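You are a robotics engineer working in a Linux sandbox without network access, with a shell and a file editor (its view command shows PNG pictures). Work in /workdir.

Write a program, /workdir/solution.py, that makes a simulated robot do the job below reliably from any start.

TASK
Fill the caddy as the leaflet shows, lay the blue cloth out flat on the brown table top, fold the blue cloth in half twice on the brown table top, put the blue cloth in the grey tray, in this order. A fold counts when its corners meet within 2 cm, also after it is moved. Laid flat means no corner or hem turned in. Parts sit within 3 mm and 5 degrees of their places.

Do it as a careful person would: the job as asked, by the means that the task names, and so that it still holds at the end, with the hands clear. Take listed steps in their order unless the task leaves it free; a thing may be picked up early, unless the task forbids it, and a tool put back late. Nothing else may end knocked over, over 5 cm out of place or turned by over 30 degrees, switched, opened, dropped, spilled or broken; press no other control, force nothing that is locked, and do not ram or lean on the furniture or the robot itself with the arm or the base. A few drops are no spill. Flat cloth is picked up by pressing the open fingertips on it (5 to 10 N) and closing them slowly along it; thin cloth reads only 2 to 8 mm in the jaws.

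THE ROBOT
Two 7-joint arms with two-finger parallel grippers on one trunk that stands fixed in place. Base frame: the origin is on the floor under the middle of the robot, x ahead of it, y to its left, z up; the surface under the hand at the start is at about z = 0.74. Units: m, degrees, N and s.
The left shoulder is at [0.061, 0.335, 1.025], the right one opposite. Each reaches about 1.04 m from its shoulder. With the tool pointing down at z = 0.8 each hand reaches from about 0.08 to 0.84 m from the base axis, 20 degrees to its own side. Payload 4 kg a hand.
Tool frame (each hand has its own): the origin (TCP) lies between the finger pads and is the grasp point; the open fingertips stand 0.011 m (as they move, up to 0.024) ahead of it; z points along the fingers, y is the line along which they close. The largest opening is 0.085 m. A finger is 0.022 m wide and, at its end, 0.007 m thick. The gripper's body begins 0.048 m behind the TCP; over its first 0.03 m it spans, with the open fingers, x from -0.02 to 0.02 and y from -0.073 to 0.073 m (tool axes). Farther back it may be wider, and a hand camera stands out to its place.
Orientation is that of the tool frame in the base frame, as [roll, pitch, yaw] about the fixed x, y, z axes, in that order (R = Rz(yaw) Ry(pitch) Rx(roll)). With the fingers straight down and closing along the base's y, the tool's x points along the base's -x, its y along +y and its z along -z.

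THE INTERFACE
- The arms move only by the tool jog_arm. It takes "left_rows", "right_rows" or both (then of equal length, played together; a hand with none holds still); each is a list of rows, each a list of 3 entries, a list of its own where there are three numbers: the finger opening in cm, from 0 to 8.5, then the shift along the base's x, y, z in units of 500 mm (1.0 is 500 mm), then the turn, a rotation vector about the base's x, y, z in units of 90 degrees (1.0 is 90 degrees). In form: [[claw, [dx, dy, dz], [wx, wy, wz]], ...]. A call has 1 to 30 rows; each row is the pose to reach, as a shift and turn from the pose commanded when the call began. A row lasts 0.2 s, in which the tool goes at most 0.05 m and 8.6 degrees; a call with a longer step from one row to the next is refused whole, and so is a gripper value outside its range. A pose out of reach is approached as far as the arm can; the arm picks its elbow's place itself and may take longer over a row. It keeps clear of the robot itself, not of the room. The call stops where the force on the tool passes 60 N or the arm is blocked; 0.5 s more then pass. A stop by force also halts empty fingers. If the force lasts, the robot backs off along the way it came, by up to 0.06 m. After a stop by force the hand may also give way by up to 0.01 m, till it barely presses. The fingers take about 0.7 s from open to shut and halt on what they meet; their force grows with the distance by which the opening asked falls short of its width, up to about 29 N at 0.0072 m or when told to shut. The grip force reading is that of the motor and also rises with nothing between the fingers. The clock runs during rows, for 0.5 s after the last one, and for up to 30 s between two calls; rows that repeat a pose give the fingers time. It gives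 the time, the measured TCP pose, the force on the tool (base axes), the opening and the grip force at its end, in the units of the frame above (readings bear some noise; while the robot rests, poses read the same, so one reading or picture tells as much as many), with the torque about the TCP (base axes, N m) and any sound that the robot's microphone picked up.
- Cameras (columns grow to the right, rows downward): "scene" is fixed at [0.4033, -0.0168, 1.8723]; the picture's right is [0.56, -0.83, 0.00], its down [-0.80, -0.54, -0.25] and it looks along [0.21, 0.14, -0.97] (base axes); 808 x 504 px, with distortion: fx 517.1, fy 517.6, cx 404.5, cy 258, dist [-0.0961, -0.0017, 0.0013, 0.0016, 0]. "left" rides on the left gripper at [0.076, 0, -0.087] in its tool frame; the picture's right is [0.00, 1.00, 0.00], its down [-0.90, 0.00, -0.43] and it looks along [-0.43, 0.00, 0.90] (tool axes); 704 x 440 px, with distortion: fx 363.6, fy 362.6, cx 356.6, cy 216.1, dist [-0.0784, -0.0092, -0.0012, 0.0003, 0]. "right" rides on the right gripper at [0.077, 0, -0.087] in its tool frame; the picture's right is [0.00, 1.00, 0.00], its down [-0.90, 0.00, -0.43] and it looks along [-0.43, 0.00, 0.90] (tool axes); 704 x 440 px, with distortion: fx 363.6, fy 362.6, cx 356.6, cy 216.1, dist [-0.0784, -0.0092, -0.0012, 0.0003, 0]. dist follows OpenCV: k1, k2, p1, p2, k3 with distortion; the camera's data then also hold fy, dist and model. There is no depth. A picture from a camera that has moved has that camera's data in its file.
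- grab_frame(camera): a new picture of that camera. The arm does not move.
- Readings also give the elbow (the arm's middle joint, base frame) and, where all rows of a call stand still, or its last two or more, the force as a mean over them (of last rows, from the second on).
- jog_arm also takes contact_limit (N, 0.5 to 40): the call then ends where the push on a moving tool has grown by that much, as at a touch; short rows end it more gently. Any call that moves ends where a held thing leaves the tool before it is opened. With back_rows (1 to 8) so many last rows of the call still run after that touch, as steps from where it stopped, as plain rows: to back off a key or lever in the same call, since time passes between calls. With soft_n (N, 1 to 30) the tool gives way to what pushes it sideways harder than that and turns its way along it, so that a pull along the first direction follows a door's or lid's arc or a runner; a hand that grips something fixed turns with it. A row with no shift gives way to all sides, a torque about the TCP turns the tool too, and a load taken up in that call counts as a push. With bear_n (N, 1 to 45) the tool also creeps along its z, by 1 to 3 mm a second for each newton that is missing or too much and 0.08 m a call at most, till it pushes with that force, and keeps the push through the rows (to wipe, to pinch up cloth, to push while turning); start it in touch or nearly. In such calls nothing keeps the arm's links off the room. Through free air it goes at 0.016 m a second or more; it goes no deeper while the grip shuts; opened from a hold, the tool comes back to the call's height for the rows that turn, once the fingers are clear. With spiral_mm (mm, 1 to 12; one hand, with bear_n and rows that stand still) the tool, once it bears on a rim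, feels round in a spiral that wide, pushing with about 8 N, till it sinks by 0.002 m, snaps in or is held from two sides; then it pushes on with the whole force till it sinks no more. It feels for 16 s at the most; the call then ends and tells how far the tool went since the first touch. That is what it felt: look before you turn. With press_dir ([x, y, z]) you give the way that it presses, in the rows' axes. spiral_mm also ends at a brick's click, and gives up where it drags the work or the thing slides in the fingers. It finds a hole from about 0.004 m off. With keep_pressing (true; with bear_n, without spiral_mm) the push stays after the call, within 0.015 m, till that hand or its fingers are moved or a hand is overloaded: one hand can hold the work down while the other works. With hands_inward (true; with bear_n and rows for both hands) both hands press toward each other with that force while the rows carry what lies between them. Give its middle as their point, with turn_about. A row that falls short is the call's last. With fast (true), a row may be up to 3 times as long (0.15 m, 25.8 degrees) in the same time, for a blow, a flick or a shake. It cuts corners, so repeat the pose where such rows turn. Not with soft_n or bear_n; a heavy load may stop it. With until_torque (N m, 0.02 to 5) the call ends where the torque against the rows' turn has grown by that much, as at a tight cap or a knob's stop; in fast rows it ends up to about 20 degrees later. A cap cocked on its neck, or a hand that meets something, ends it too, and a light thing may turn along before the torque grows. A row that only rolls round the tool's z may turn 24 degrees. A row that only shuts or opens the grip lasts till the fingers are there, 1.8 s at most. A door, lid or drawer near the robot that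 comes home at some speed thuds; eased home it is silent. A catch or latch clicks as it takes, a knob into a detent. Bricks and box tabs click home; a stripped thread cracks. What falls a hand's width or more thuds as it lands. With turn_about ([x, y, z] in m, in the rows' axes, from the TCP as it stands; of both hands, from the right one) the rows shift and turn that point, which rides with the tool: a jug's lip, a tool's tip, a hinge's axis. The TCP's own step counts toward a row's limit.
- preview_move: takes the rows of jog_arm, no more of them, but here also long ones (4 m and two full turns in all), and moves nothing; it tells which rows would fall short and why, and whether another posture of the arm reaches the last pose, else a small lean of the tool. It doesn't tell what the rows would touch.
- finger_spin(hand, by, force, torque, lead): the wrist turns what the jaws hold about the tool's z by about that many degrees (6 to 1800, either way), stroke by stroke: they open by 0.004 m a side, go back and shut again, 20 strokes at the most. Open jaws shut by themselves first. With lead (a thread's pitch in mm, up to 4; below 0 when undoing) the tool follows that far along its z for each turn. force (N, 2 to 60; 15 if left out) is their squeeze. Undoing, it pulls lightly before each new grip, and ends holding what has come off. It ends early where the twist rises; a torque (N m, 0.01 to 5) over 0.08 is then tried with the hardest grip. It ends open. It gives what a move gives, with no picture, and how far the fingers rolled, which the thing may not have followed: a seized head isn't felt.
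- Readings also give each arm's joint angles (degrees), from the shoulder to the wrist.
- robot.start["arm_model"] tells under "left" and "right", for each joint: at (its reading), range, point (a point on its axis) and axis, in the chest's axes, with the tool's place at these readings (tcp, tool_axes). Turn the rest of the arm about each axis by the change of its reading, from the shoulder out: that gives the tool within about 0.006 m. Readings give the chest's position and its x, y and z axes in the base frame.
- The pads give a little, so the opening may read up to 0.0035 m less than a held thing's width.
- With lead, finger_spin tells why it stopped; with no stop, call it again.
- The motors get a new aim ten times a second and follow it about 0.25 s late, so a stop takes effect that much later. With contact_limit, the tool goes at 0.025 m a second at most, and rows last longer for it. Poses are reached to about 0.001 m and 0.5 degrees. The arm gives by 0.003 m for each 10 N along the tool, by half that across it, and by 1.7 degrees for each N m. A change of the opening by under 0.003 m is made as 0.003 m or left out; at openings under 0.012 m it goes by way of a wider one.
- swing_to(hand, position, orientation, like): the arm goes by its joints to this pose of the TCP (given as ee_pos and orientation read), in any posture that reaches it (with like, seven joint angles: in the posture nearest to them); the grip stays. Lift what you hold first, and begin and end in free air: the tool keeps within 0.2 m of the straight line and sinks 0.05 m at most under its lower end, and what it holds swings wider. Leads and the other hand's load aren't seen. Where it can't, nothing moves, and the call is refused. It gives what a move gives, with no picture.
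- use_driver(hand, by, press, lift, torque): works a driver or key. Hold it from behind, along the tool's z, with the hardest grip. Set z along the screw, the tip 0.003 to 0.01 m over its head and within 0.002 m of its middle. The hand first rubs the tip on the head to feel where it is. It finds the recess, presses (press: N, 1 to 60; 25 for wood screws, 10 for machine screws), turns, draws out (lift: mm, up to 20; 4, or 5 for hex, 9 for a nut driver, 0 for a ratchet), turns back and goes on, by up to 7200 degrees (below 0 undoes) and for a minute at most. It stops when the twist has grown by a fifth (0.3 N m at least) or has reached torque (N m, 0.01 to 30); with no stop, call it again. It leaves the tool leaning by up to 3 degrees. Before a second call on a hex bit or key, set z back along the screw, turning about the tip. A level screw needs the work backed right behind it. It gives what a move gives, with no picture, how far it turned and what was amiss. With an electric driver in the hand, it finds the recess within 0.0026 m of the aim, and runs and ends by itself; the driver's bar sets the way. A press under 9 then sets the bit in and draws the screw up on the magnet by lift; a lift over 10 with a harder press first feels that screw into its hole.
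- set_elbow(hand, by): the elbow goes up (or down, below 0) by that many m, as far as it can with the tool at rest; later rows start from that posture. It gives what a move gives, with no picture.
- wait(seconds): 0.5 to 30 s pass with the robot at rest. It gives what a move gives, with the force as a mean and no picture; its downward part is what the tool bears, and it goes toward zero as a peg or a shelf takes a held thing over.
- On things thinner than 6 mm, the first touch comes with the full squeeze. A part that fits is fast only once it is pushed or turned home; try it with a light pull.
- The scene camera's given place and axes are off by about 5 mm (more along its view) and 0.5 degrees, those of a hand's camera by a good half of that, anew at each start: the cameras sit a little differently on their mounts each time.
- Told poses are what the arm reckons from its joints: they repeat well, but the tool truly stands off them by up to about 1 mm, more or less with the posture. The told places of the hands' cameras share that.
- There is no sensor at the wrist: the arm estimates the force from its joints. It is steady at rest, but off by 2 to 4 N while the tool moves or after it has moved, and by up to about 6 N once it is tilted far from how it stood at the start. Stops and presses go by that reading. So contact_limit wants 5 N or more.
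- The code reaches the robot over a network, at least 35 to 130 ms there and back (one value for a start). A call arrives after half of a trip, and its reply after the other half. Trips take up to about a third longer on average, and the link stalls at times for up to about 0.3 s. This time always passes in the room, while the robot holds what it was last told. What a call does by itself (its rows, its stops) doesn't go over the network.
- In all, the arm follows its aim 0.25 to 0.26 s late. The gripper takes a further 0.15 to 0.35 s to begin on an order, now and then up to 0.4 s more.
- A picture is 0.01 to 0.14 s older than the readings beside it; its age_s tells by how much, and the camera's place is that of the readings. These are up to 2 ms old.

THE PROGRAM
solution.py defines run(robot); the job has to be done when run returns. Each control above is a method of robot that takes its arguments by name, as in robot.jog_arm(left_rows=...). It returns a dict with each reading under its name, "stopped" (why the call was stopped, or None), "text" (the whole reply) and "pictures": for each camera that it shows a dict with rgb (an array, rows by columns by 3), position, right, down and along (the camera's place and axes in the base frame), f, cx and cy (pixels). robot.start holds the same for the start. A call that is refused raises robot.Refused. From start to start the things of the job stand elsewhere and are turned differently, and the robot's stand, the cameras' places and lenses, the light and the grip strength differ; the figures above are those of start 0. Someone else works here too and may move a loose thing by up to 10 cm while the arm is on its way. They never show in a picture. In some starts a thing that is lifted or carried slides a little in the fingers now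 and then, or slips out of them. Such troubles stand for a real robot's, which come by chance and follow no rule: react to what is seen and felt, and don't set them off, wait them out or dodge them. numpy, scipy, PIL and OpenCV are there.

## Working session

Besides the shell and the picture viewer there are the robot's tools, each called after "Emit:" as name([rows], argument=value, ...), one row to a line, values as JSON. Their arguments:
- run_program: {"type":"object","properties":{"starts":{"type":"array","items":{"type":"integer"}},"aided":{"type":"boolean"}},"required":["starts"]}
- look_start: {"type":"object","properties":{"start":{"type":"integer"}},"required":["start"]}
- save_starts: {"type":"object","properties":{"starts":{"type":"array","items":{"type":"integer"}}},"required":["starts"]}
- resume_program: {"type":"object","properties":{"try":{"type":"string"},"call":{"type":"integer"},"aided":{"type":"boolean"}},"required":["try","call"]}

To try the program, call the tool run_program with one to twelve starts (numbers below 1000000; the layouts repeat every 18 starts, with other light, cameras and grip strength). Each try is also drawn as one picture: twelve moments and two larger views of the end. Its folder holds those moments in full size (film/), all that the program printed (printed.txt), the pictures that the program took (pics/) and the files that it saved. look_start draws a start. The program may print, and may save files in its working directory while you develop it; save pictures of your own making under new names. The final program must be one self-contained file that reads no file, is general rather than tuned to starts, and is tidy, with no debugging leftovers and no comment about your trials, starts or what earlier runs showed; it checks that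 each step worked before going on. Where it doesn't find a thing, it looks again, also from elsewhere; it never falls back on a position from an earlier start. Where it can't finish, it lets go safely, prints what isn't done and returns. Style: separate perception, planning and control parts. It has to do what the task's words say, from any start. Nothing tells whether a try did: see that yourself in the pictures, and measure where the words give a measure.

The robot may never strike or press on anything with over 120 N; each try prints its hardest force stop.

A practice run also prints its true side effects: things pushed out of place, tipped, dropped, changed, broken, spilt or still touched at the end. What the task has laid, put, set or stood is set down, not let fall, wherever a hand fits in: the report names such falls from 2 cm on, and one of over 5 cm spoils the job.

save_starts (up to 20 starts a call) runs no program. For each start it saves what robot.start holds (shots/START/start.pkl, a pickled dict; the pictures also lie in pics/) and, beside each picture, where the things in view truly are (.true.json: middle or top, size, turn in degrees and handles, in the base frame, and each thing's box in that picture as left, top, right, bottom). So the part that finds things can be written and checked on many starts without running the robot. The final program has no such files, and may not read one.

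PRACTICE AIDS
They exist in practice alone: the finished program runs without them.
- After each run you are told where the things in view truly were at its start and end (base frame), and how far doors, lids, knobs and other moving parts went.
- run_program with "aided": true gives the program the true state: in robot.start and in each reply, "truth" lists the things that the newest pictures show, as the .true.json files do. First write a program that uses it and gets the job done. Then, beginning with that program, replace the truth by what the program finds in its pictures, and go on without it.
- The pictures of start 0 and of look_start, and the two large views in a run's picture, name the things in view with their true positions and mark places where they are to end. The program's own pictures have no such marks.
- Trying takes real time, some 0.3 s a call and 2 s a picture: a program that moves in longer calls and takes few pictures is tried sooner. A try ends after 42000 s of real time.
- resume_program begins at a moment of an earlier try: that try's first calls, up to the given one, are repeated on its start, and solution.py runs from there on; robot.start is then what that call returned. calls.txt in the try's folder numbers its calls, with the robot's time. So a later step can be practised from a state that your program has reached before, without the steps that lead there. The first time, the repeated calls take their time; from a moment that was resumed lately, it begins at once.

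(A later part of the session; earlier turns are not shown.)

View /workdir/tmp/a.png

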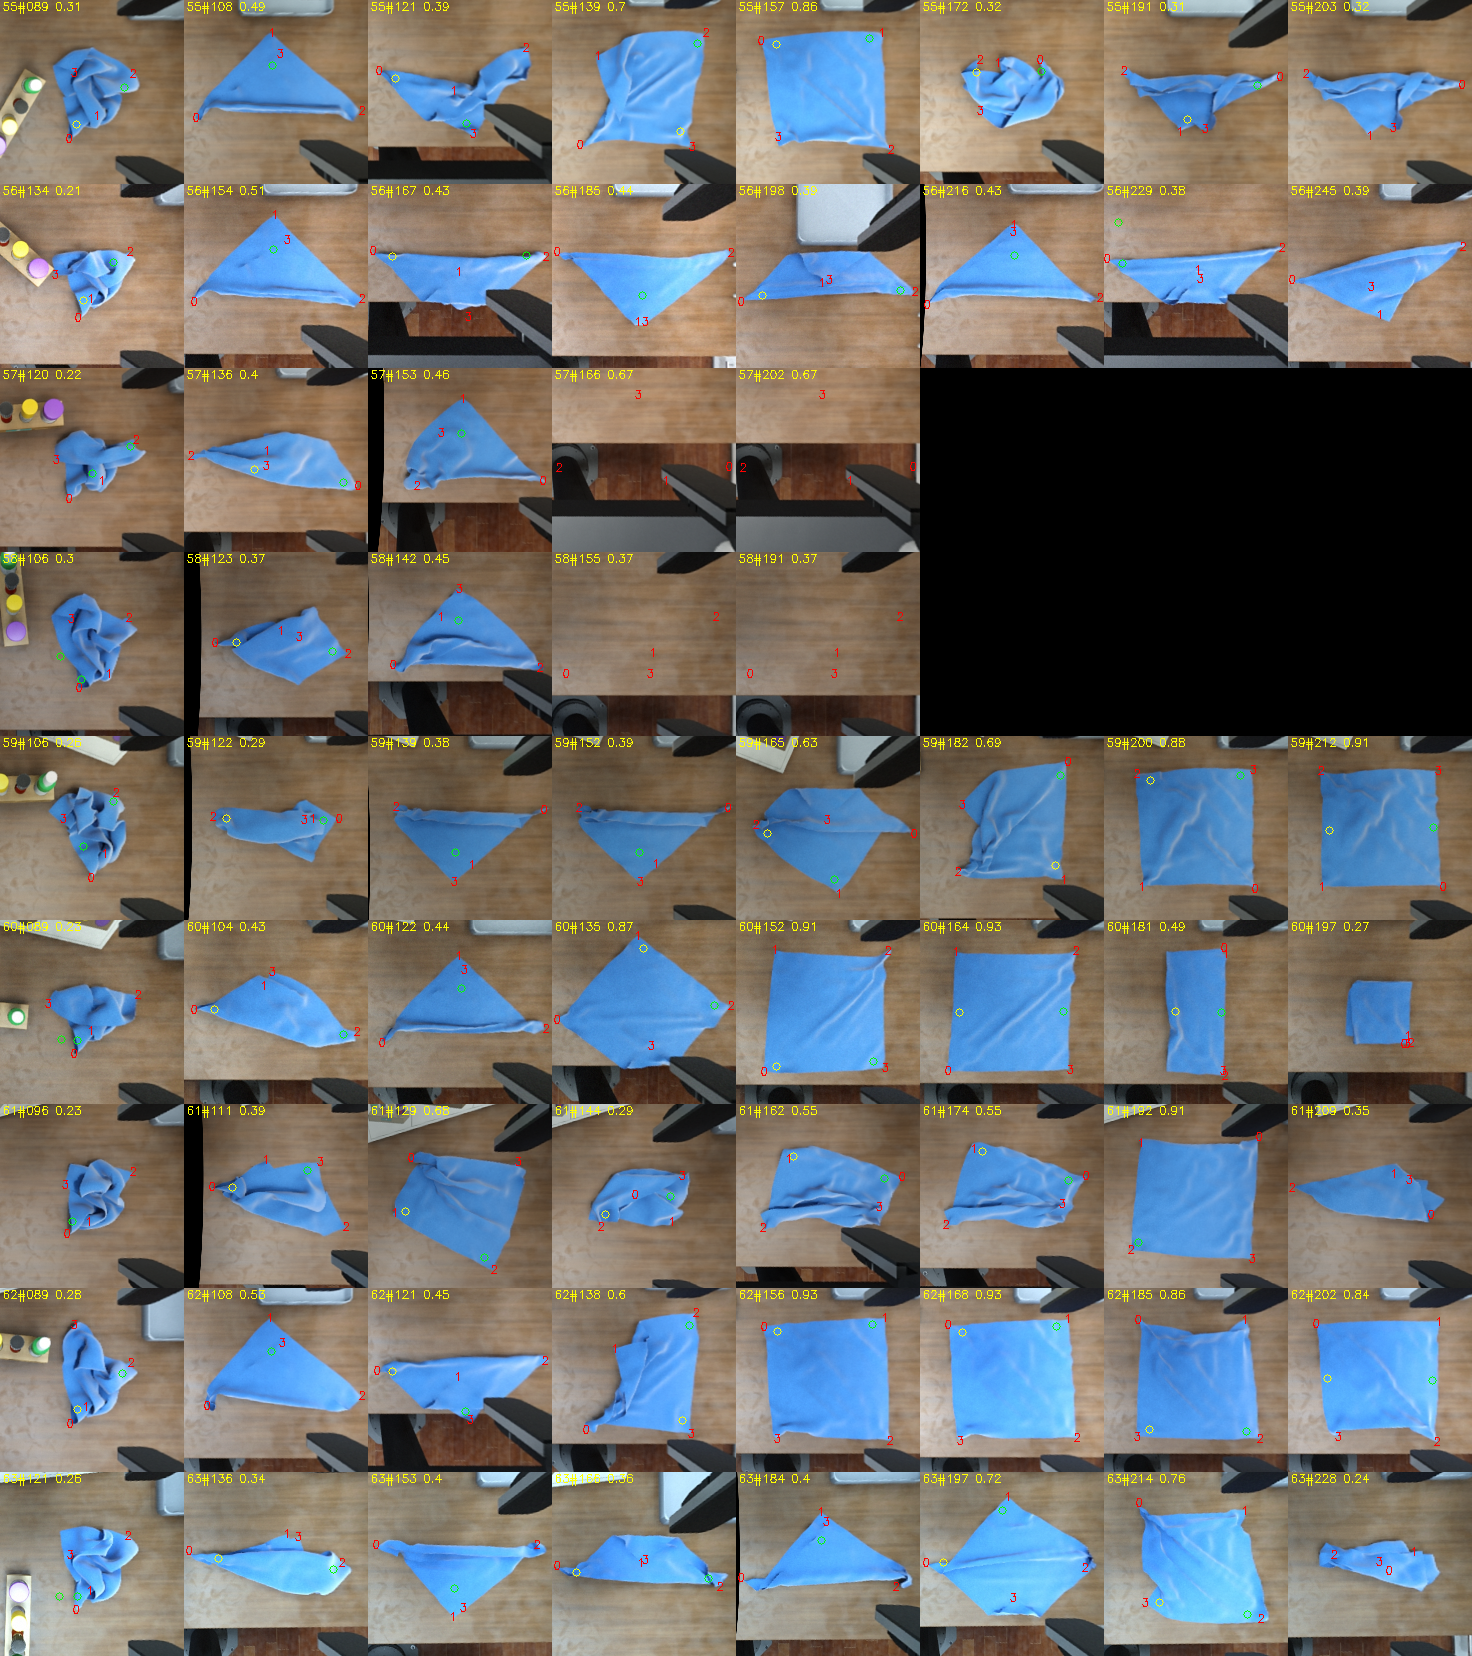

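```bash
cd /workdir; wc -l src/*.py dev/h0.py dev/h1.py dev/hook.py dev/xl.py
```

```text
   34 src/00_head.py
   95 src/10_geom.py
  237 src/20_view.py
  213 src/22_parts.py
   45 src/24_table.py
  142 src/26_cloth.py
   90 src/40_reach.py
   72 src/42_plan_caddy.py
   64 src/44_plan_table.py
  156 src/46_plan_cloth.py
  147 src/60_control.py
  169 src/80_caddy_job.py
   39 src/82_tray_job.py
  193 src/86_cloth_job.py
   27 dev/h0.py
   36 dev/h1.py
   50 dev/hook.py
   57 dev/xl.py
 1866 total
```

```bash
cd /workdir; cat src/00_head.py src/10_geom.py src/26_cloth.py
```

```text
"""Fill the cleaning caddy, spread the blue cloth, fold it twice and put it in the grey tray.

Parts: geometry, perception (pictures to places), planning (places to poses),
control (poses to motion) and the job that ties them together.
Units are metres, degrees and newtons in the base frame; jaw openings are in cm.
"""
import itertools
import math
from dataclasses import dataclass, field, replace
from functools import cached_property

import cv2
import numpy as np
from scipy import ndimage
from scipy.optimize import least_squares
from scipy.spatial.transform import Rotation

HANDS = ("left", "right")
SIDE = {"left": 1.0, "right": -1.0}
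TABLE = 0.74                # height of the table top
TIP = 0.024                 # nearly shut fingertips stand this far ahead of the TCP
TOUCH = TABLE + TIP         # TCP height at which they meet the table
OPEN = 8.5
SHOULDER = {"left": np.array([0.061, 0.335, 1.025]), "right": np.array([0.061, -0.335, 1.025])}
UPPER_ARM, FOREARM, HAND_LENGTH = 0.421, 0.314, 0.31
WRIST_TURN = 148.0          # how far the last joint is turned either way
CLOTH = 0.285               # the cloth's side
CAMERA_IN_TOOL = np.array([0.076, 0.0, -0.087])


class Trouble(Exception):
    """A step that did not work."""


# ---------------------------------------------------------------- geometry

UP = np.array([0, 0, 1.0])
POINTING_DOWN = Rotation.from_euler("xyz", [180, 0, 180], degrees=True)


def norm(v):
    return float(np.linalg.norm(v))


def unit(v):
    v = np.asarray(v, float)
    return v / max(norm(v), 1e-9)


def direction(angle):
    return np.array([math.cos(math.radians(angle)), math.sin(math.radians(angle))])


def bearing(v):
    return math.degrees(math.atan2(v[1], v[0]))


def leftward(v):
    return np.array([-v[1], v[0]])


def nearest_angle(angle, to, period=360.0):
    return to + (angle - to + period / 2) % period - period / 2


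def at(xy, z):
    xy = np.asarray(xy, float)[..., :2]
    return np.concatenate([xy, np.full(xy.shape[:-1] + (1,), z)], -1)


def ramp(values, low, high):
    """0 at low, 1 at high, and no more or less beyond them."""
    return np.clip((values - low) / (high - low), 0, 1)


@dataclass(frozen=True, eq=False)
class Placed:
    """Something flat and level: its middle and the bearing of its own x."""
    xy: np.ndarray
    yaw: float

    def point(self, local):
        return self.xy + self.way(local)

    def way(self, local):
        return np.asarray(local, float) @ np.array([direction(self.yaw), direction(self.yaw + 90)])

    def local(self, xy):
        return (np.asarray(xy, float) - self.xy) @ np.array([direction(self.yaw), direction(self.yaw + 90)]).T


@dataclass(frozen=True, eq=False)
class Pose:
    """A tool pose. yaw is the way the hand's camera looks, and is not wrapped;
    lean is the way and the angle by which the fingers swing out from straight down."""
    pos: np.ndarray
    yaw: float
    lean: tuple = (0.0, 0.0)

    @property
    def rotation(self):
        swing = Rotation.from_rotvec([self.lean[1], -self.lean[0], 0.0], degrees=True)
        return swing * Rotation.from_euler("z", self.yaw, degrees=True) * POINTING_DOWN

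    @property
    def xy(self):
        return self.pos[:2]

    def at_height(self, z):
        return replace(self, pos=at(self.pos, z))

    def shifted(self, by):
        return replace(self, pos=self.pos + np.pad(np.asarray(by, float), (0, 3 - len(by))))

    def toward(self, other, share):
        lean = np.add(self.lean, share * np.subtract(other.lean, self.lean))
        return Pose(self.pos + share * (other.pos - self.pos), self.yaw + share * (other.yaw - self.yaw), tuple(lean))

    def turn_to(self, other):
        return math.hypot(other.yaw - self.yaw, norm(np.subtract(other.lean, self.lean)))


def pose_of(pos, rotation, yaw_near):
    along = rotation.apply([0, 0, 1.0])
    lean = unit(along[:2]) * math.degrees(math.acos(min(1.0, -along[2])))
    rest = Pose(pos, 0.0, tuple(lean)).rotation.inv() * rotation
    return Pose(np.array(pos, float), nearest_angle(-rest.as_rotvec(degrees=True)[2], yaw_near), tuple(lean))


# ---------------------------------------------------------------- perception: the cloth

def blueness(view):
    red, blue = (cv2.GaussianBlur(view.rgb[..., k], (0, 0), 0.7) for k in (0, 2))
    return (blue - red) / (blue + red + 24)


def cloth_pixels(view):
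    """1 on cloth, its grey sheen included."""
    tint = blueness(view)
    blue = (tint > 0.24) & (view.rgb[..., 1] > 1.15 * view.rgb[..., 0])
    blue = ndimage.binary_opening(blue, iterations=1)
    blue = ndimage.binary_dilation(blue, iterations=5, mask=tint > 0.05)
    return ndimage.binary_fill_holes(blue).astype(np.float32)


@dataclass(frozen=True, eq=False)
class Tip:
    """A corner of the cloth's outline, the way into the cloth from it, the angle there, and how far
    the outline stays short of it. It is clean where two straight stretches meet in it."""
    xy: np.ndarray
    inward: np.ndarray
    angle: float
    gap: float
    clean: bool


class Cloth:
    """The cloth's outline from above, counter-clockwise in steps of a millimetre."""

    def __init__(self, outline, whole):
        self.outline, self.whole = outline, whole
        moments = cv2.moments(outline.astype(np.float32) * 1000)
        self.share = abs(moments["m00"]) / 1e6 / CLOTH ** 2
        self.middle = np.array([moments["m10"], moments["m01"]]) / moments["m00"] / 1000

    def nearest(self, xy):
        return int(np.argmin(np.linalg.norm(self.outline - xy, axis=1)))

    def depth(self, xy):
        """How far inside the outline this point lies."""
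        return cv2.pointPolygonTest(self.outline.astype(np.float32) * 1000, tuple(1000 * np.asarray(xy)), True) / 1000

    def wedges(self, span):
        ahead, behind = (np.roll(self.outline, k, 0) - self.outline for k in (-span, span))
        first = np.arctan2(ahead[:, 1], ahead[:, 0])
        angle = (np.arctan2(behind[:, 1], behind[:, 0]) - first) % (2 * np.pi)
        return np.degrees(angle), np.degrees(first + angle / 2)

    def meeting(self, index, length):
        """Where the stretches of outline on either side of this place would meet."""
        points, ways, crooked = [], [], 0.0
        for side in (1, -1):
            stretch = self.outline.take(index + side * np.arange(20, length), 0, mode="wrap")
            way, point = cv2.fitLine(np.float32(stretch * 1000), cv2.DIST_HUBER, 1.5, 0.01, 0.001).reshape(2, 2).astype(float)
            points.append(point / 1000)
            ways.append(way * np.sign(way @ (stretch[-1] - stretch[0])))
            crooked = max(crooked, np.percentile(np.abs((stretch - points[-1]) @ leftward(way)), 90))
        xy = points[0] + ways[0] * np.linalg.lstsq(np.column_stack([ways[0], -ways[1]]), points[1] - points[0], rcond=None)[0][0]
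        angle = (bearing(ways[1]) - bearing(ways[0])) % 360
        clean = crooked < 0.0035 and 70 < angle < 110 and norm(xy - self.outline[index]) < 0.025
        return Tip(xy, direction(bearing(ways[0]) + angle / 2), angle, -self.depth(xy), clean)

    @cached_property
    def tips(self):
        (near, _), (wide, inward) = self.wedges(12), self.wedges(28)
        angle = (near + wide) / 2
        tips = []
        for i in np.flatnonzero((angle == ndimage.minimum_filter1d(angle, 31, mode="wrap")) & (angle < 148)):
            tip, way = self.meeting(i, 75), direction(inward[i])
            tips.append(tip if tip.clean and self.share > 0.33 else Tip(self.outline[i] - 0.005 * way, way, angle[i], 0.005, False))
        return tips

    @cached_property
    def corners(self):
        """The four corners of a cloth that lies about square, counter-clockwise."""
        box = cv2.boxPoints(cv2.minAreaRect(self.outline.astype(np.float32) * 1000)).astype(float) / 1000
        return [self.meeting(self.nearest(xy), 105) for xy in sorted(box, key=lambda xy: bearing(xy - self.middle))]

    @cached_property
    def sides(self):
        """The corners' places in pairs, one pair for each side."""
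        return [(self.corners[k].xy, self.corners[(k + 1) % 4].xy) for k in range(4)]

    @cached_property
    def lengths(self):
        return np.array([norm(b - a) for a, b in self.sides])

    @cached_property
    def hem_middles(self):
        """Where the outline crosses each side's halfway line."""
        return np.array([self.outline[self.nearest((a + b) / 2)] for a, b in self.sides])

    def swerve(self, a, b):
        """How far the outline strays from the straight line between two of its corners."""
        return max(abs(self.depth(xy)) for xy in np.linspace(a, b, 16)[2:-2])

    @cached_property
    def triangle(self):
        """The two ends and the apex, if it lies doubled along a diagonal, else None."""
        hull = cv2.convexHull(self.outline.astype(np.float32))[:, 0].astype(float)
        spans = np.linalg.norm(hull[:, None] - hull, axis=2)
        a, b = hull[list(np.unravel_index(np.argmax(spans), spans.shape))]
        heights = np.abs((hull - a) @ leftward(unit(b - a)))
        filled = self.share * CLOTH ** 2 / (spans.max() * heights.max() / 2)
        doubled = spans.max() > 1.15 * CLOTH and heights.max() > 0.52 * CLOTH and filled < 1.42 and self.share < 0.66
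        return (a, b, hull[np.argmax(heights)]) if doubled else None


def lies_flat(cloth):
    """Whether the outline is the whole square, with no corner or hem turned in."""
    return (cloth.share > 0.92 and cloth.lengths.min() > CLOTH - 0.016 and all(c.gap < 0.014 and abs(c.angle - 90) < 12 for c in cloth.corners)
            and max(cloth.swerve(*side) for side in cloth.sides) < 0.012)


def find_heap(views, grid):
    """The middle of the broadest blue patch, or None if none is broad enough to be the cloth."""
    blue = mean_of(np.array([view.seen(cloth_pixels(view), grid.level(TABLE + 0.01)) for view in views])) > 0.6
    breadth = ndimage.distance_transform_edt(blue) * grid.pitch
    labels, _ = ndimage.label(blue)
    return grid.xy[labels == labels.ravel()[np.argmax(breadth)]].mean(0) if breadth.max() > 0.034 else None


def find_cloth(views, near, reach=0.27):
    """The cloth round this place, as far as all views agree on it at some height."""
    grid = Grid(np.subtract(near, reach), np.add(near, reach), 0.001)
    images = [cloth_pixels(view) for view in views]
    covered = np.zeros(grid.shape, bool)
    for z in TABLE + np.array([0.002, 0.007, 0.012, 0.018, 0.025, 0.033]):
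        seen = np.array([view.seen(image, grid.level(z)) for view, image in zip(views, images)])
        if z < TABLE + 0.005:
            unseen = np.isnan(seen).all(0)
            covered |= (seen >= 0.5).any(0) & ~(seen < 0.5).any(0)
        else:
            covered |= ((seen >= 0.5).sum(0) >= 2) & ~(seen < 0.5).any(0)
    covered = largest_patch(covered)
    if covered.sum() * grid.pitch ** 2 < 0.004:
        return None
    whole = not (ndimage.binary_dilation(covered, iterations=3) & ~ndimage.binary_erosion(~unseen)).any()
    return Cloth(grid.outline(covered), whole)
```

```bash
cd /workdir; cat src/40_reach.py src/44_plan_table.py src/46_plan_cloth.py
```

```text
# ---------------------------------------------------------------- planning: reach and clearance

# Balls (tool frame, radius) that wrap the knuckles, the camera, the gripper's body and the wrist.
HAND_BALLS = np.array([[0, -0.04, -0.04, 0.022], [0, 0.04, -0.04, 0.022], [0.08, -0.028, -0.1, 0.024],
                       [0.08, 0.028, -0.1, 0.024], [0, 0, -0.1, 0.046], [0, 0, -0.2, 0.048], [0, 0, -0.3, 0.052]])


def free_yaw(hand, xy):
    """The yaw at which the last wrist joint stands in the middle of its range."""
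    return bearing(np.asarray(xy)[:2] - SHOULDER[hand][:2]) - 180.0


def reach_margin(hand, pose):
    """Roughly how far (m) the pose lies inside what the arm can do with its elbow up and ahead."""
    along = pose.rotation.apply([0, 0, 1.0])
    wrist = pose.pos - HAND_LENGTH * along - SHOULDER[hand]
    span = norm(wrist)
    if not 0.26 < span < 0.71:
        return min(span - 0.26, 0.71 - span)
    out = wrist / span
    up = unit(np.array([0, 0, 1.0]) - out[2] * out)
    ahead = (UPPER_ARM ** 2 - FOREARM ** 2 + span ** 2) / (2 * span)
    elbow = ahead * out + math.sqrt(UPPER_ARM ** 2 - ahead ** 2) * up
    bend = math.degrees(math.acos(np.clip(unit(wrist - elbow) @ along, -1, 1)))
    return min(span - 0.26, 0.71 - span, (112 - bend) * 0.003, elbow[:2] @ unit(wrist[:2]) - 0.09)


def within_reach(hand, pose):
    """The pose, leant away from the shoulder or toward it as far as the arm needs."""
    outward = unit(pose.xy - SHOULDER[hand][:2])
    best = (-math.inf, pose)
    for extra in sorted(range(-24, 42), key=abs):
        leant = replace(pose, lean=tuple(np.add(pose.lean, extra * outward)))
        margin = reach_margin(hand, leant)
        if margin > 0:
            return leant
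        best = max(best, (margin, leant), key=lambda option: option[0])
    return best[1]


def turned_pose(hand, pos, yaw):
    """Fingers down at pos, turned toward this yaw as far as the wrist goes."""
    middle = free_yaw(hand, pos)
    return within_reach(hand, Pose(np.array(pos, float), float(np.clip(yaw, middle - WRIST_TURN, middle + WRIST_TURN))))


def tool_pose(hand, pos, yaw, period=360.0):
    """As turned_pose, for a yaw that may be reached either way round."""
    return turned_pose(hand, pos, nearest_angle(yaw, free_yaw(hand, pos), period))


def hand_balls(pose):
    return pose.pos + pose.rotation.apply(HAND_BALLS[:, :3]), HAND_BALLS[:, 3]


def gap_between_hands(one, other):
    (a, radii), (b, _) = hand_balls(one), hand_balls(other)
    return float((np.linalg.norm(a[:, None] - b, axis=2) - radii[:, None] - radii).min())


def kept_apart(poses, least=0.26):
    """The poses, moved apart if need be, so that two hands can turn without their cameras meeting."""
    span = poses["left"].xy - poses["right"].xy if len(poses) == 2 else [least, 0]
    extra = max(0.0, least - norm(span)) / 2 * unit(span)
    return {h: turned_pose(h, pose.shifted(SIDE[h] * extra).pos, pose.yaw) if extra.any() else pose for h, pose in poses.items()}


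def travel_paths(starts, goals, over):
    """Up to the height over, across and down to the goals."""
    rise = {h: p.at_height(max(over, p.pos[2])) for h, p in starts.items()}
    arrive = {h: p.at_height(max(over, p.pos[2])) for h, p in goals.items()}
    halfway = {h: rise[h].toward(arrive[h], 0.5) for h in goals}
    halfway = {h: turned_pose(h, p.pos, p.yaw) for h, p in halfway.items()}
    return {h: [stage[h] for stage in (rise, kept_apart(rise), kept_apart(halfway), kept_apart(arrive), arrive, goals)] for h in goals}


def gap_to_posts(pose, jaws, posts):
    """How near the hand comes to upright posts (x, y, radius, top)."""
    if not len(posts):
        return math.inf
    posts = np.asarray(posts, float)
    fingers = np.array([[0, side * (jaws / 200 + 0.005), z] for side in (-1, 1) for z in (0.01, -0.015)])
    knuckles = np.array([[0, side * (jaws / 200 + 0.012), -0.04] for side in (-1, 1)])
    centres = pose.pos + pose.rotation.apply(np.vstack([fingers, knuckles, HAND_BALLS[:, :3]]))
    radii = np.r_[[0.012] * 4, [0.02] * 2, HAND_BALLS[:, 3]]
    beside = np.linalg.norm(centres[:, None, :2] - posts[:, :2], axis=2) - posts[:, 2]
    above = np.maximum(centres[:, 2:] - posts[:, 3], 0)
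    return float((np.hypot(np.maximum(beside, 0), above) - radii[:, None]).min())


# ---------------------------------------------------------------- planning: room on the table

SURVEYS = ((0.53, (0.56, 0.34, 0.12)), (0.45, (0.14, 0.3, 0.46, 0.62)), (0.62, (0.52, 0.38, 0.24, 0.12)))
RESTING = {h: tool_pose(h, [0.45, 0.38 * SIDE[h], 1.05], -180 + 60 * SIDE[h]) for h in HANDS}
WORK_DEPTH = 0.345


@dataclass(frozen=True)
class WorkArea:
    """The bare stretch of table on which the cloth is worked."""
    near: float
    right: float
    left: float

    def middle(self, width):
        """Where to lay a cloth of this width, with room for the hands beside it."""
        low, high = self.right + width / 2 + 0.045, self.left - width / 2 - 0.1
        return np.array([self.near + 0.155, np.clip(0.0, low, high) if low < high else (2 * low + high) / 3])


def obstacles(bare, grid, caddy, tray, cloth):
    """The cells that are not free, once the tray and the cloth are left out."""
    taken = (bare < 1) & (np.abs(tray.local(grid.xy)).max(2) > TRAY / 2 + 0.022)
    under_cloth = np.zeros(grid.shape, np.uint8)
    cv2.fillPoly(under_cloth, [np.int32((cloth.outline - grid.low) / grid.pitch)[:, ::-1]], 1)
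    taken &= ndimage.distance_transform_edt(under_cloth == 0) * grid.pitch > 0.03
    labels, _ = ndimage.label(taken)
    taken &= np.bincount(labels.ravel())[labels] >= 7
    return taken | np.all(np.abs(caddy.local(grid.xy)) < CADDY_SIZE / 2, 2)


def plan_work_area(taken, grid, edge):
    """The widest free strip along the table's near edge."""
    near = max(edge + 0.022, 0.33)
    x, y = grid.xy[:, 0, 0], grid.xy[0, :, 1]
    free = largest_patch(~taken[(x > near + 0.005) & (x < near + CLOTH + 0.03)].any(0))
    return WorkArea(near, float(y[free].min()), float(y[free].max()))


def plan_parking(taken, grid, area, tray):
    """A place for the tray beyond the work area, with the most room round it and near its own."""
    x = area.near + WORK_DEPTH + TRAY / 2
    room = ndimage.distance_transform_cdt(~taken, "chessboard")[round((x - grid.low[0]) / grid.pitch)] * grid.pitch
    y = grid.xy[0, :, 1]
    return Placed(np.array([x, y[np.argmax(np.minimum(room, TRAY / 2 + 0.04) - 0.15 * np.abs(y - tray.xy[1]))]]), 0.0)


def free_spot(bare, grid, near, room=0.075):
    """A bare place with this much room round it, as close to near as there is one."""
    clearance = np.minimum(ndimage.distance_transform_edt(bare > 0) * grid.pitch, room)
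    best = np.argmax(clearance - 0.1 * np.linalg.norm(grid.xy - near, axis=2))
    return grid.xy.reshape(-1, 2)[best]


def rim_pose(tray):
    """The right hand astride the middle of the tray's near rim."""
    return tool_pose("right", at(tray.point([-TRAY / 2 + 0.002, 0]), TRAY_RIM + 0.009), tray.yaw - 270)


def tray_view_poses(tray):
    x = min(tray.xy[0] - 0.04, 0.62)
    return [tool_pose("right", [x, tray.xy[1] + aside, 1.07], yaw) for aside, yaw in ((0.1, -90), (-0.1, -270))]


# ---------------------------------------------------------------- planning: the cloth

FULL_DROP, HALF_DROP = CLOTH - 0.022, CLOTH / 2 - 0.017    # how far cloth hangs below the fingertips


@dataclass(frozen=True, eq=False)
class Hold:
    """How the hands take the cloth and lay it down. pinches are their poses when they take it, from this opening
    and with this push, sliding toward each other by slack. When they lay it, they have these yaws,
    line is the bearing from the right hand to the left, and way is the bearing in which they draw it."""
    pinches: dict
    yaws: dict
    line: float
    way: float
    jaws: float = 3.8
    push: float = 8.0
    slack: float = 0.0

    def poses(self, middle, width, z):
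        return {h: turned_pose(h, at(middle + SIDE[h] * width / 2 * direction(self.line), z), yaw) for h, yaw in self.yaws.items()}


def pinch_spot(tip):
    """Far enough in from the tip that there is cloth under both fingers."""
    narrow = 0.026 / math.tan(math.radians(min(tip.angle, 90) / 2)) - 0.006
    return tip.xy + tip.inward * float(np.clip(max(narrow, tip.gap + 0.016), 0.024, 0.039))


def tip_cost(tip, let_go, missed):
    """Low for a tip that is likely a true corner. What was let go of last is less so than what hung from it."""
    cost = max(0.0, tip.angle - 100) / 40 + (0.0 if tip.clean else max(0.1, (tip.angle - 50) / 60)) + max(0.0, tip.gap - 0.012) * 50
    cost += 0.4 * any(norm(tip.xy - xy) < 0.06 for xy in let_go)
    return cost + 0.6 * sum(norm(tip.xy - xy) < 0.05 for xy in missed)


def corner_holds(tips, cloth, posts):
    """The ways to take these two tips, one in each hand, each with its cost."""
    for (left, right), flips in itertools.product(itertools.permutations(tips), itertools.product((0, 180), repeat=2)):
        line = nearest_angle(bearing(left.xy - right.xy), 90)
        if abs(line - 90) > 115:
            continue
        outward = 1.0 if ((left.xy + right.xy) / 2 - cloth.middle) @ direction(line - 90) > 0 else -1.0
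        pinches, yaws, cost = {}, {}, abs(line - 90) / 180
        for hand, tip, flip in zip(HANDS, (left, right), flips):
            pinches[hand] = tool_pose(hand, at(pinch_spot(tip), TOUCH), bearing(tip.inward) + flip)
            carried = pinches[hand].yaw + 90 - line
            yaws[hand] = nearest_angle(bearing([-outward, -SIDE[hand]]) + flip, carried)
            laid = turned_pose(hand, [0.48 + 0.13 * outward, SIDE[hand] * 0.12 - 0.12, TOUCH], yaws[hand])
            askew = abs(nearest_angle(pinches[hand].yaw - bearing(tip.inward) - flip, 0)) + abs(laid.yaw - yaws[hand])
            cost += askew / 30 + ((yaws[hand] - carried) / 100) ** 2 + norm(pinches[hand].lean) / 12 + flip / 1800
        if gap_between_hands(*pinches.values()) > 0.03 and all(gap_to_posts(p, 4, posts) > 0.006 for p in pinches.values()):
            yield cost, Hold(pinches, yaws, 90.0, 90 - 90 * outward, slack=0.014)


def plan_spreading(cloth, posts, let_go, missed):
    """The hold most likely to have two neighbouring corners, or None."""
    options = []
    for a, b in itertools.combinations(cloth.tips, 2):
        apart = norm(a.xy - b.xy)
        if 0.12 < apart < 1.5 * CLOTH:
            cost = 4 * abs(CLOTH - apart) + 0.6 * (apart > CLOTH + 0.035) + tip_cost(a, let_go, missed) + tip_cost(b, let_go, missed)
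            options += [(cost + 0.3 * effort, hold) for effort, hold in corner_holds((a, b), cloth, posts)]
    return min(options, key=lambda option: option[0], default=(0, None))[1]


def plan_trailing(cloth, posts, let_go, missed):
    """The right hand alone on one tip, to draw the cloth out along the table. None if no tip can be taken."""
    options = []
    for tip, flip in itertools.product(cloth.tips, (0, 180)):
        pinch = tool_pose("right", at(pinch_spot(tip), TOUCH), bearing(tip.inward) + flip)
        askew = abs(nearest_angle(pinch.yaw - bearing(tip.inward) - flip, 0))
        if gap_to_posts(pinch, 4, posts) > 0.006:
            cost = tip_cost(tip, let_go, missed) + askew / 60 + norm(pinch.lean) / 30
            options.append((cost, Hold({"right": pinch}, {"right": -90.0 - flip}, 0.0, 90.0)))
    return min(options, key=lambda option: option[0], default=(0, None))[1]


def plan_opening(crease, free_edge):
    """One hand's pinch on the upper layer of a doubled cloth, and its path over the crease.
    crease is a point of the fold and free_edge the point of the outline opposite it."""
    out = unit(free_edge - crease)
    radius = 0.57 * norm(free_edge - crease)
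    arc = [at(crease + out * radius * math.cos(turn), TOUCH + 0.012 + 0.7 * radius * math.sin(turn)) for turn in np.linspace(0, np.pi, 7)]
    arc.append(at(crease - out * (radius + 0.025), TOUCH + 0.008))
    hand = "left" if crease[1] > 0.05 else "right"
    pinch = tool_pose(hand, at(arc[0], TOUCH), bearing(out) + 90, 180)
    return Hold({hand: pinch}, {}, 0.0, bearing(-out), jaws=3.5, push=6.0), {hand: [turned_pose(hand, p, pinch.yaw) for p in arc]}


def across_middle(cloth, line):
    """The middles of the two opposite sides whose line lies nearest to this bearing: (right, left) seen along it."""
    middles = cloth.hem_middles
    k = min(range(4), key=lambda k: abs(nearest_angle(bearing(middles[k - 2] - middles[k]) - line, 0)))
    return middles[k], middles[k - 2]


def plan_first_fold(cloth):
    """The hands take the middles of two opposite hems, and turn to lay the fold along x."""
    right, left = across_middle(cloth, 80)
    along = unit(left - right)
    pinches = {h: tool_pose(h, at(xy - SIDE[h] * 0.015 * along, TOUCH), bearing(along) - 180) for h, xy in zip(HANDS, (left, right))}
    return Hold(pinches, {h: -180.0 for h in HANDS}, 0.0, 90.0)


def plan_second_fold(cloth, aside):
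    """The left hand takes the middle of the first fold and the right hand both hems opposite it."""
    right, left = across_middle(cloth, 90)
    along = unit(left - right)
    spots = {"left": left - 0.019 * along, "right": right + 0.009 * along}
    pinches = {h: tool_pose(h, at(xy + aside * leftward(along), TOUCH), bearing(-SIDE[h] * along)) for h, xy in spots.items()}
    return Hold(pinches, {"left": -90.0, "right": -270.0}, 90.0, 0.0, jaws=5.0, push=10.0, slack=0.002)


def plan_drawing_in(cloth, tray, inset):
    """The right hand's pinch on the middle of the last fold, and its low path over the tray's rim."""
    near, far = across_middle(cloth, 0)
    way = unit(far - near)
    pinch = tool_pose("right", at(far - inset * way, TOUCH), bearing(way) - 90)
    yaw = nearest_angle(tray.yaw, 0, 90)
    end = tray.xy + (norm(far - near) / 2 + 0.002 - inset) * direction(yaw)
    stations = [(pinch.xy + 0.015 * way, 0.035), (pinch.xy + 0.03 * way, 0.06), (end - 0.08 * direction(yaw), 0.06),
                (end - 0.02 * direction(yaw), 0.03), (end, 0.01)]
    path = [turned_pose("right", at(xy, TOUCH + z), yaw - 90) for xy, z in stations]
    return Hold({"right": pinch}, {}, 0.0, yaw, jaws=4.6, push=10.0), {"right": path}


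def carrying_path(hold, start, middle, width, z):
    """From the hands' poses straight up, then across and round with the cloth hanging between them."""
    span = start.get("left", start["right"]).xy - start["right"].xy
    first_middle, first_line = start["right"].xy + span / 2, nearest_angle(bearing(span), hold.line)
    end = hold.poses(middle, width, z)
    path = {h: [] for h in start}
    for share, height in ((0, 0.5), (0.02, 0.9), (0.2, 1), (0.4, 1), (0.6, 1), (0.8, 1), (1, 1)):
        centre = first_middle + share * (middle - first_middle)
        half = (norm(span) + min(1, 5 * share) * (width - norm(span))) / 2
        for h in start:
            xy = centre + SIDE[h] * half * direction(first_line + share * (hold.line - first_line))
            path[h].append(turned_pose(h, at(xy, TOUCH + height * (z - TOUCH)), start[h].yaw + share * (end[h].yaw - start[h].yaw)))
    return path


def laying_stations(hold, end, drop):
    """The (middle, z) down and along which a cloth that hangs so far trails out flat behind the hands."""
    return [(end - back * direction(hold.way), TOUCH + z) for back, z in
            ((drop + 0.07, drop + 0.02), (drop + 0.045, drop - 0.005), (drop - 0.005, drop - 0.04), (0.045, 0.017), (0, 0.004))]


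def paths_through(hold, stations, width):
    poses = [hold.poses(middle, width, z) for middle, z in stations]
    return {h: [p[h] for p in poses] for h in hold.yaws}


def cloth_view_poses(xy):
    return {h: tool_pose(h, at([xy[0], xy[1] + SIDE[h] * 0.13], 1.06), -90 * SIDE[h]) for h in HANDS}
```

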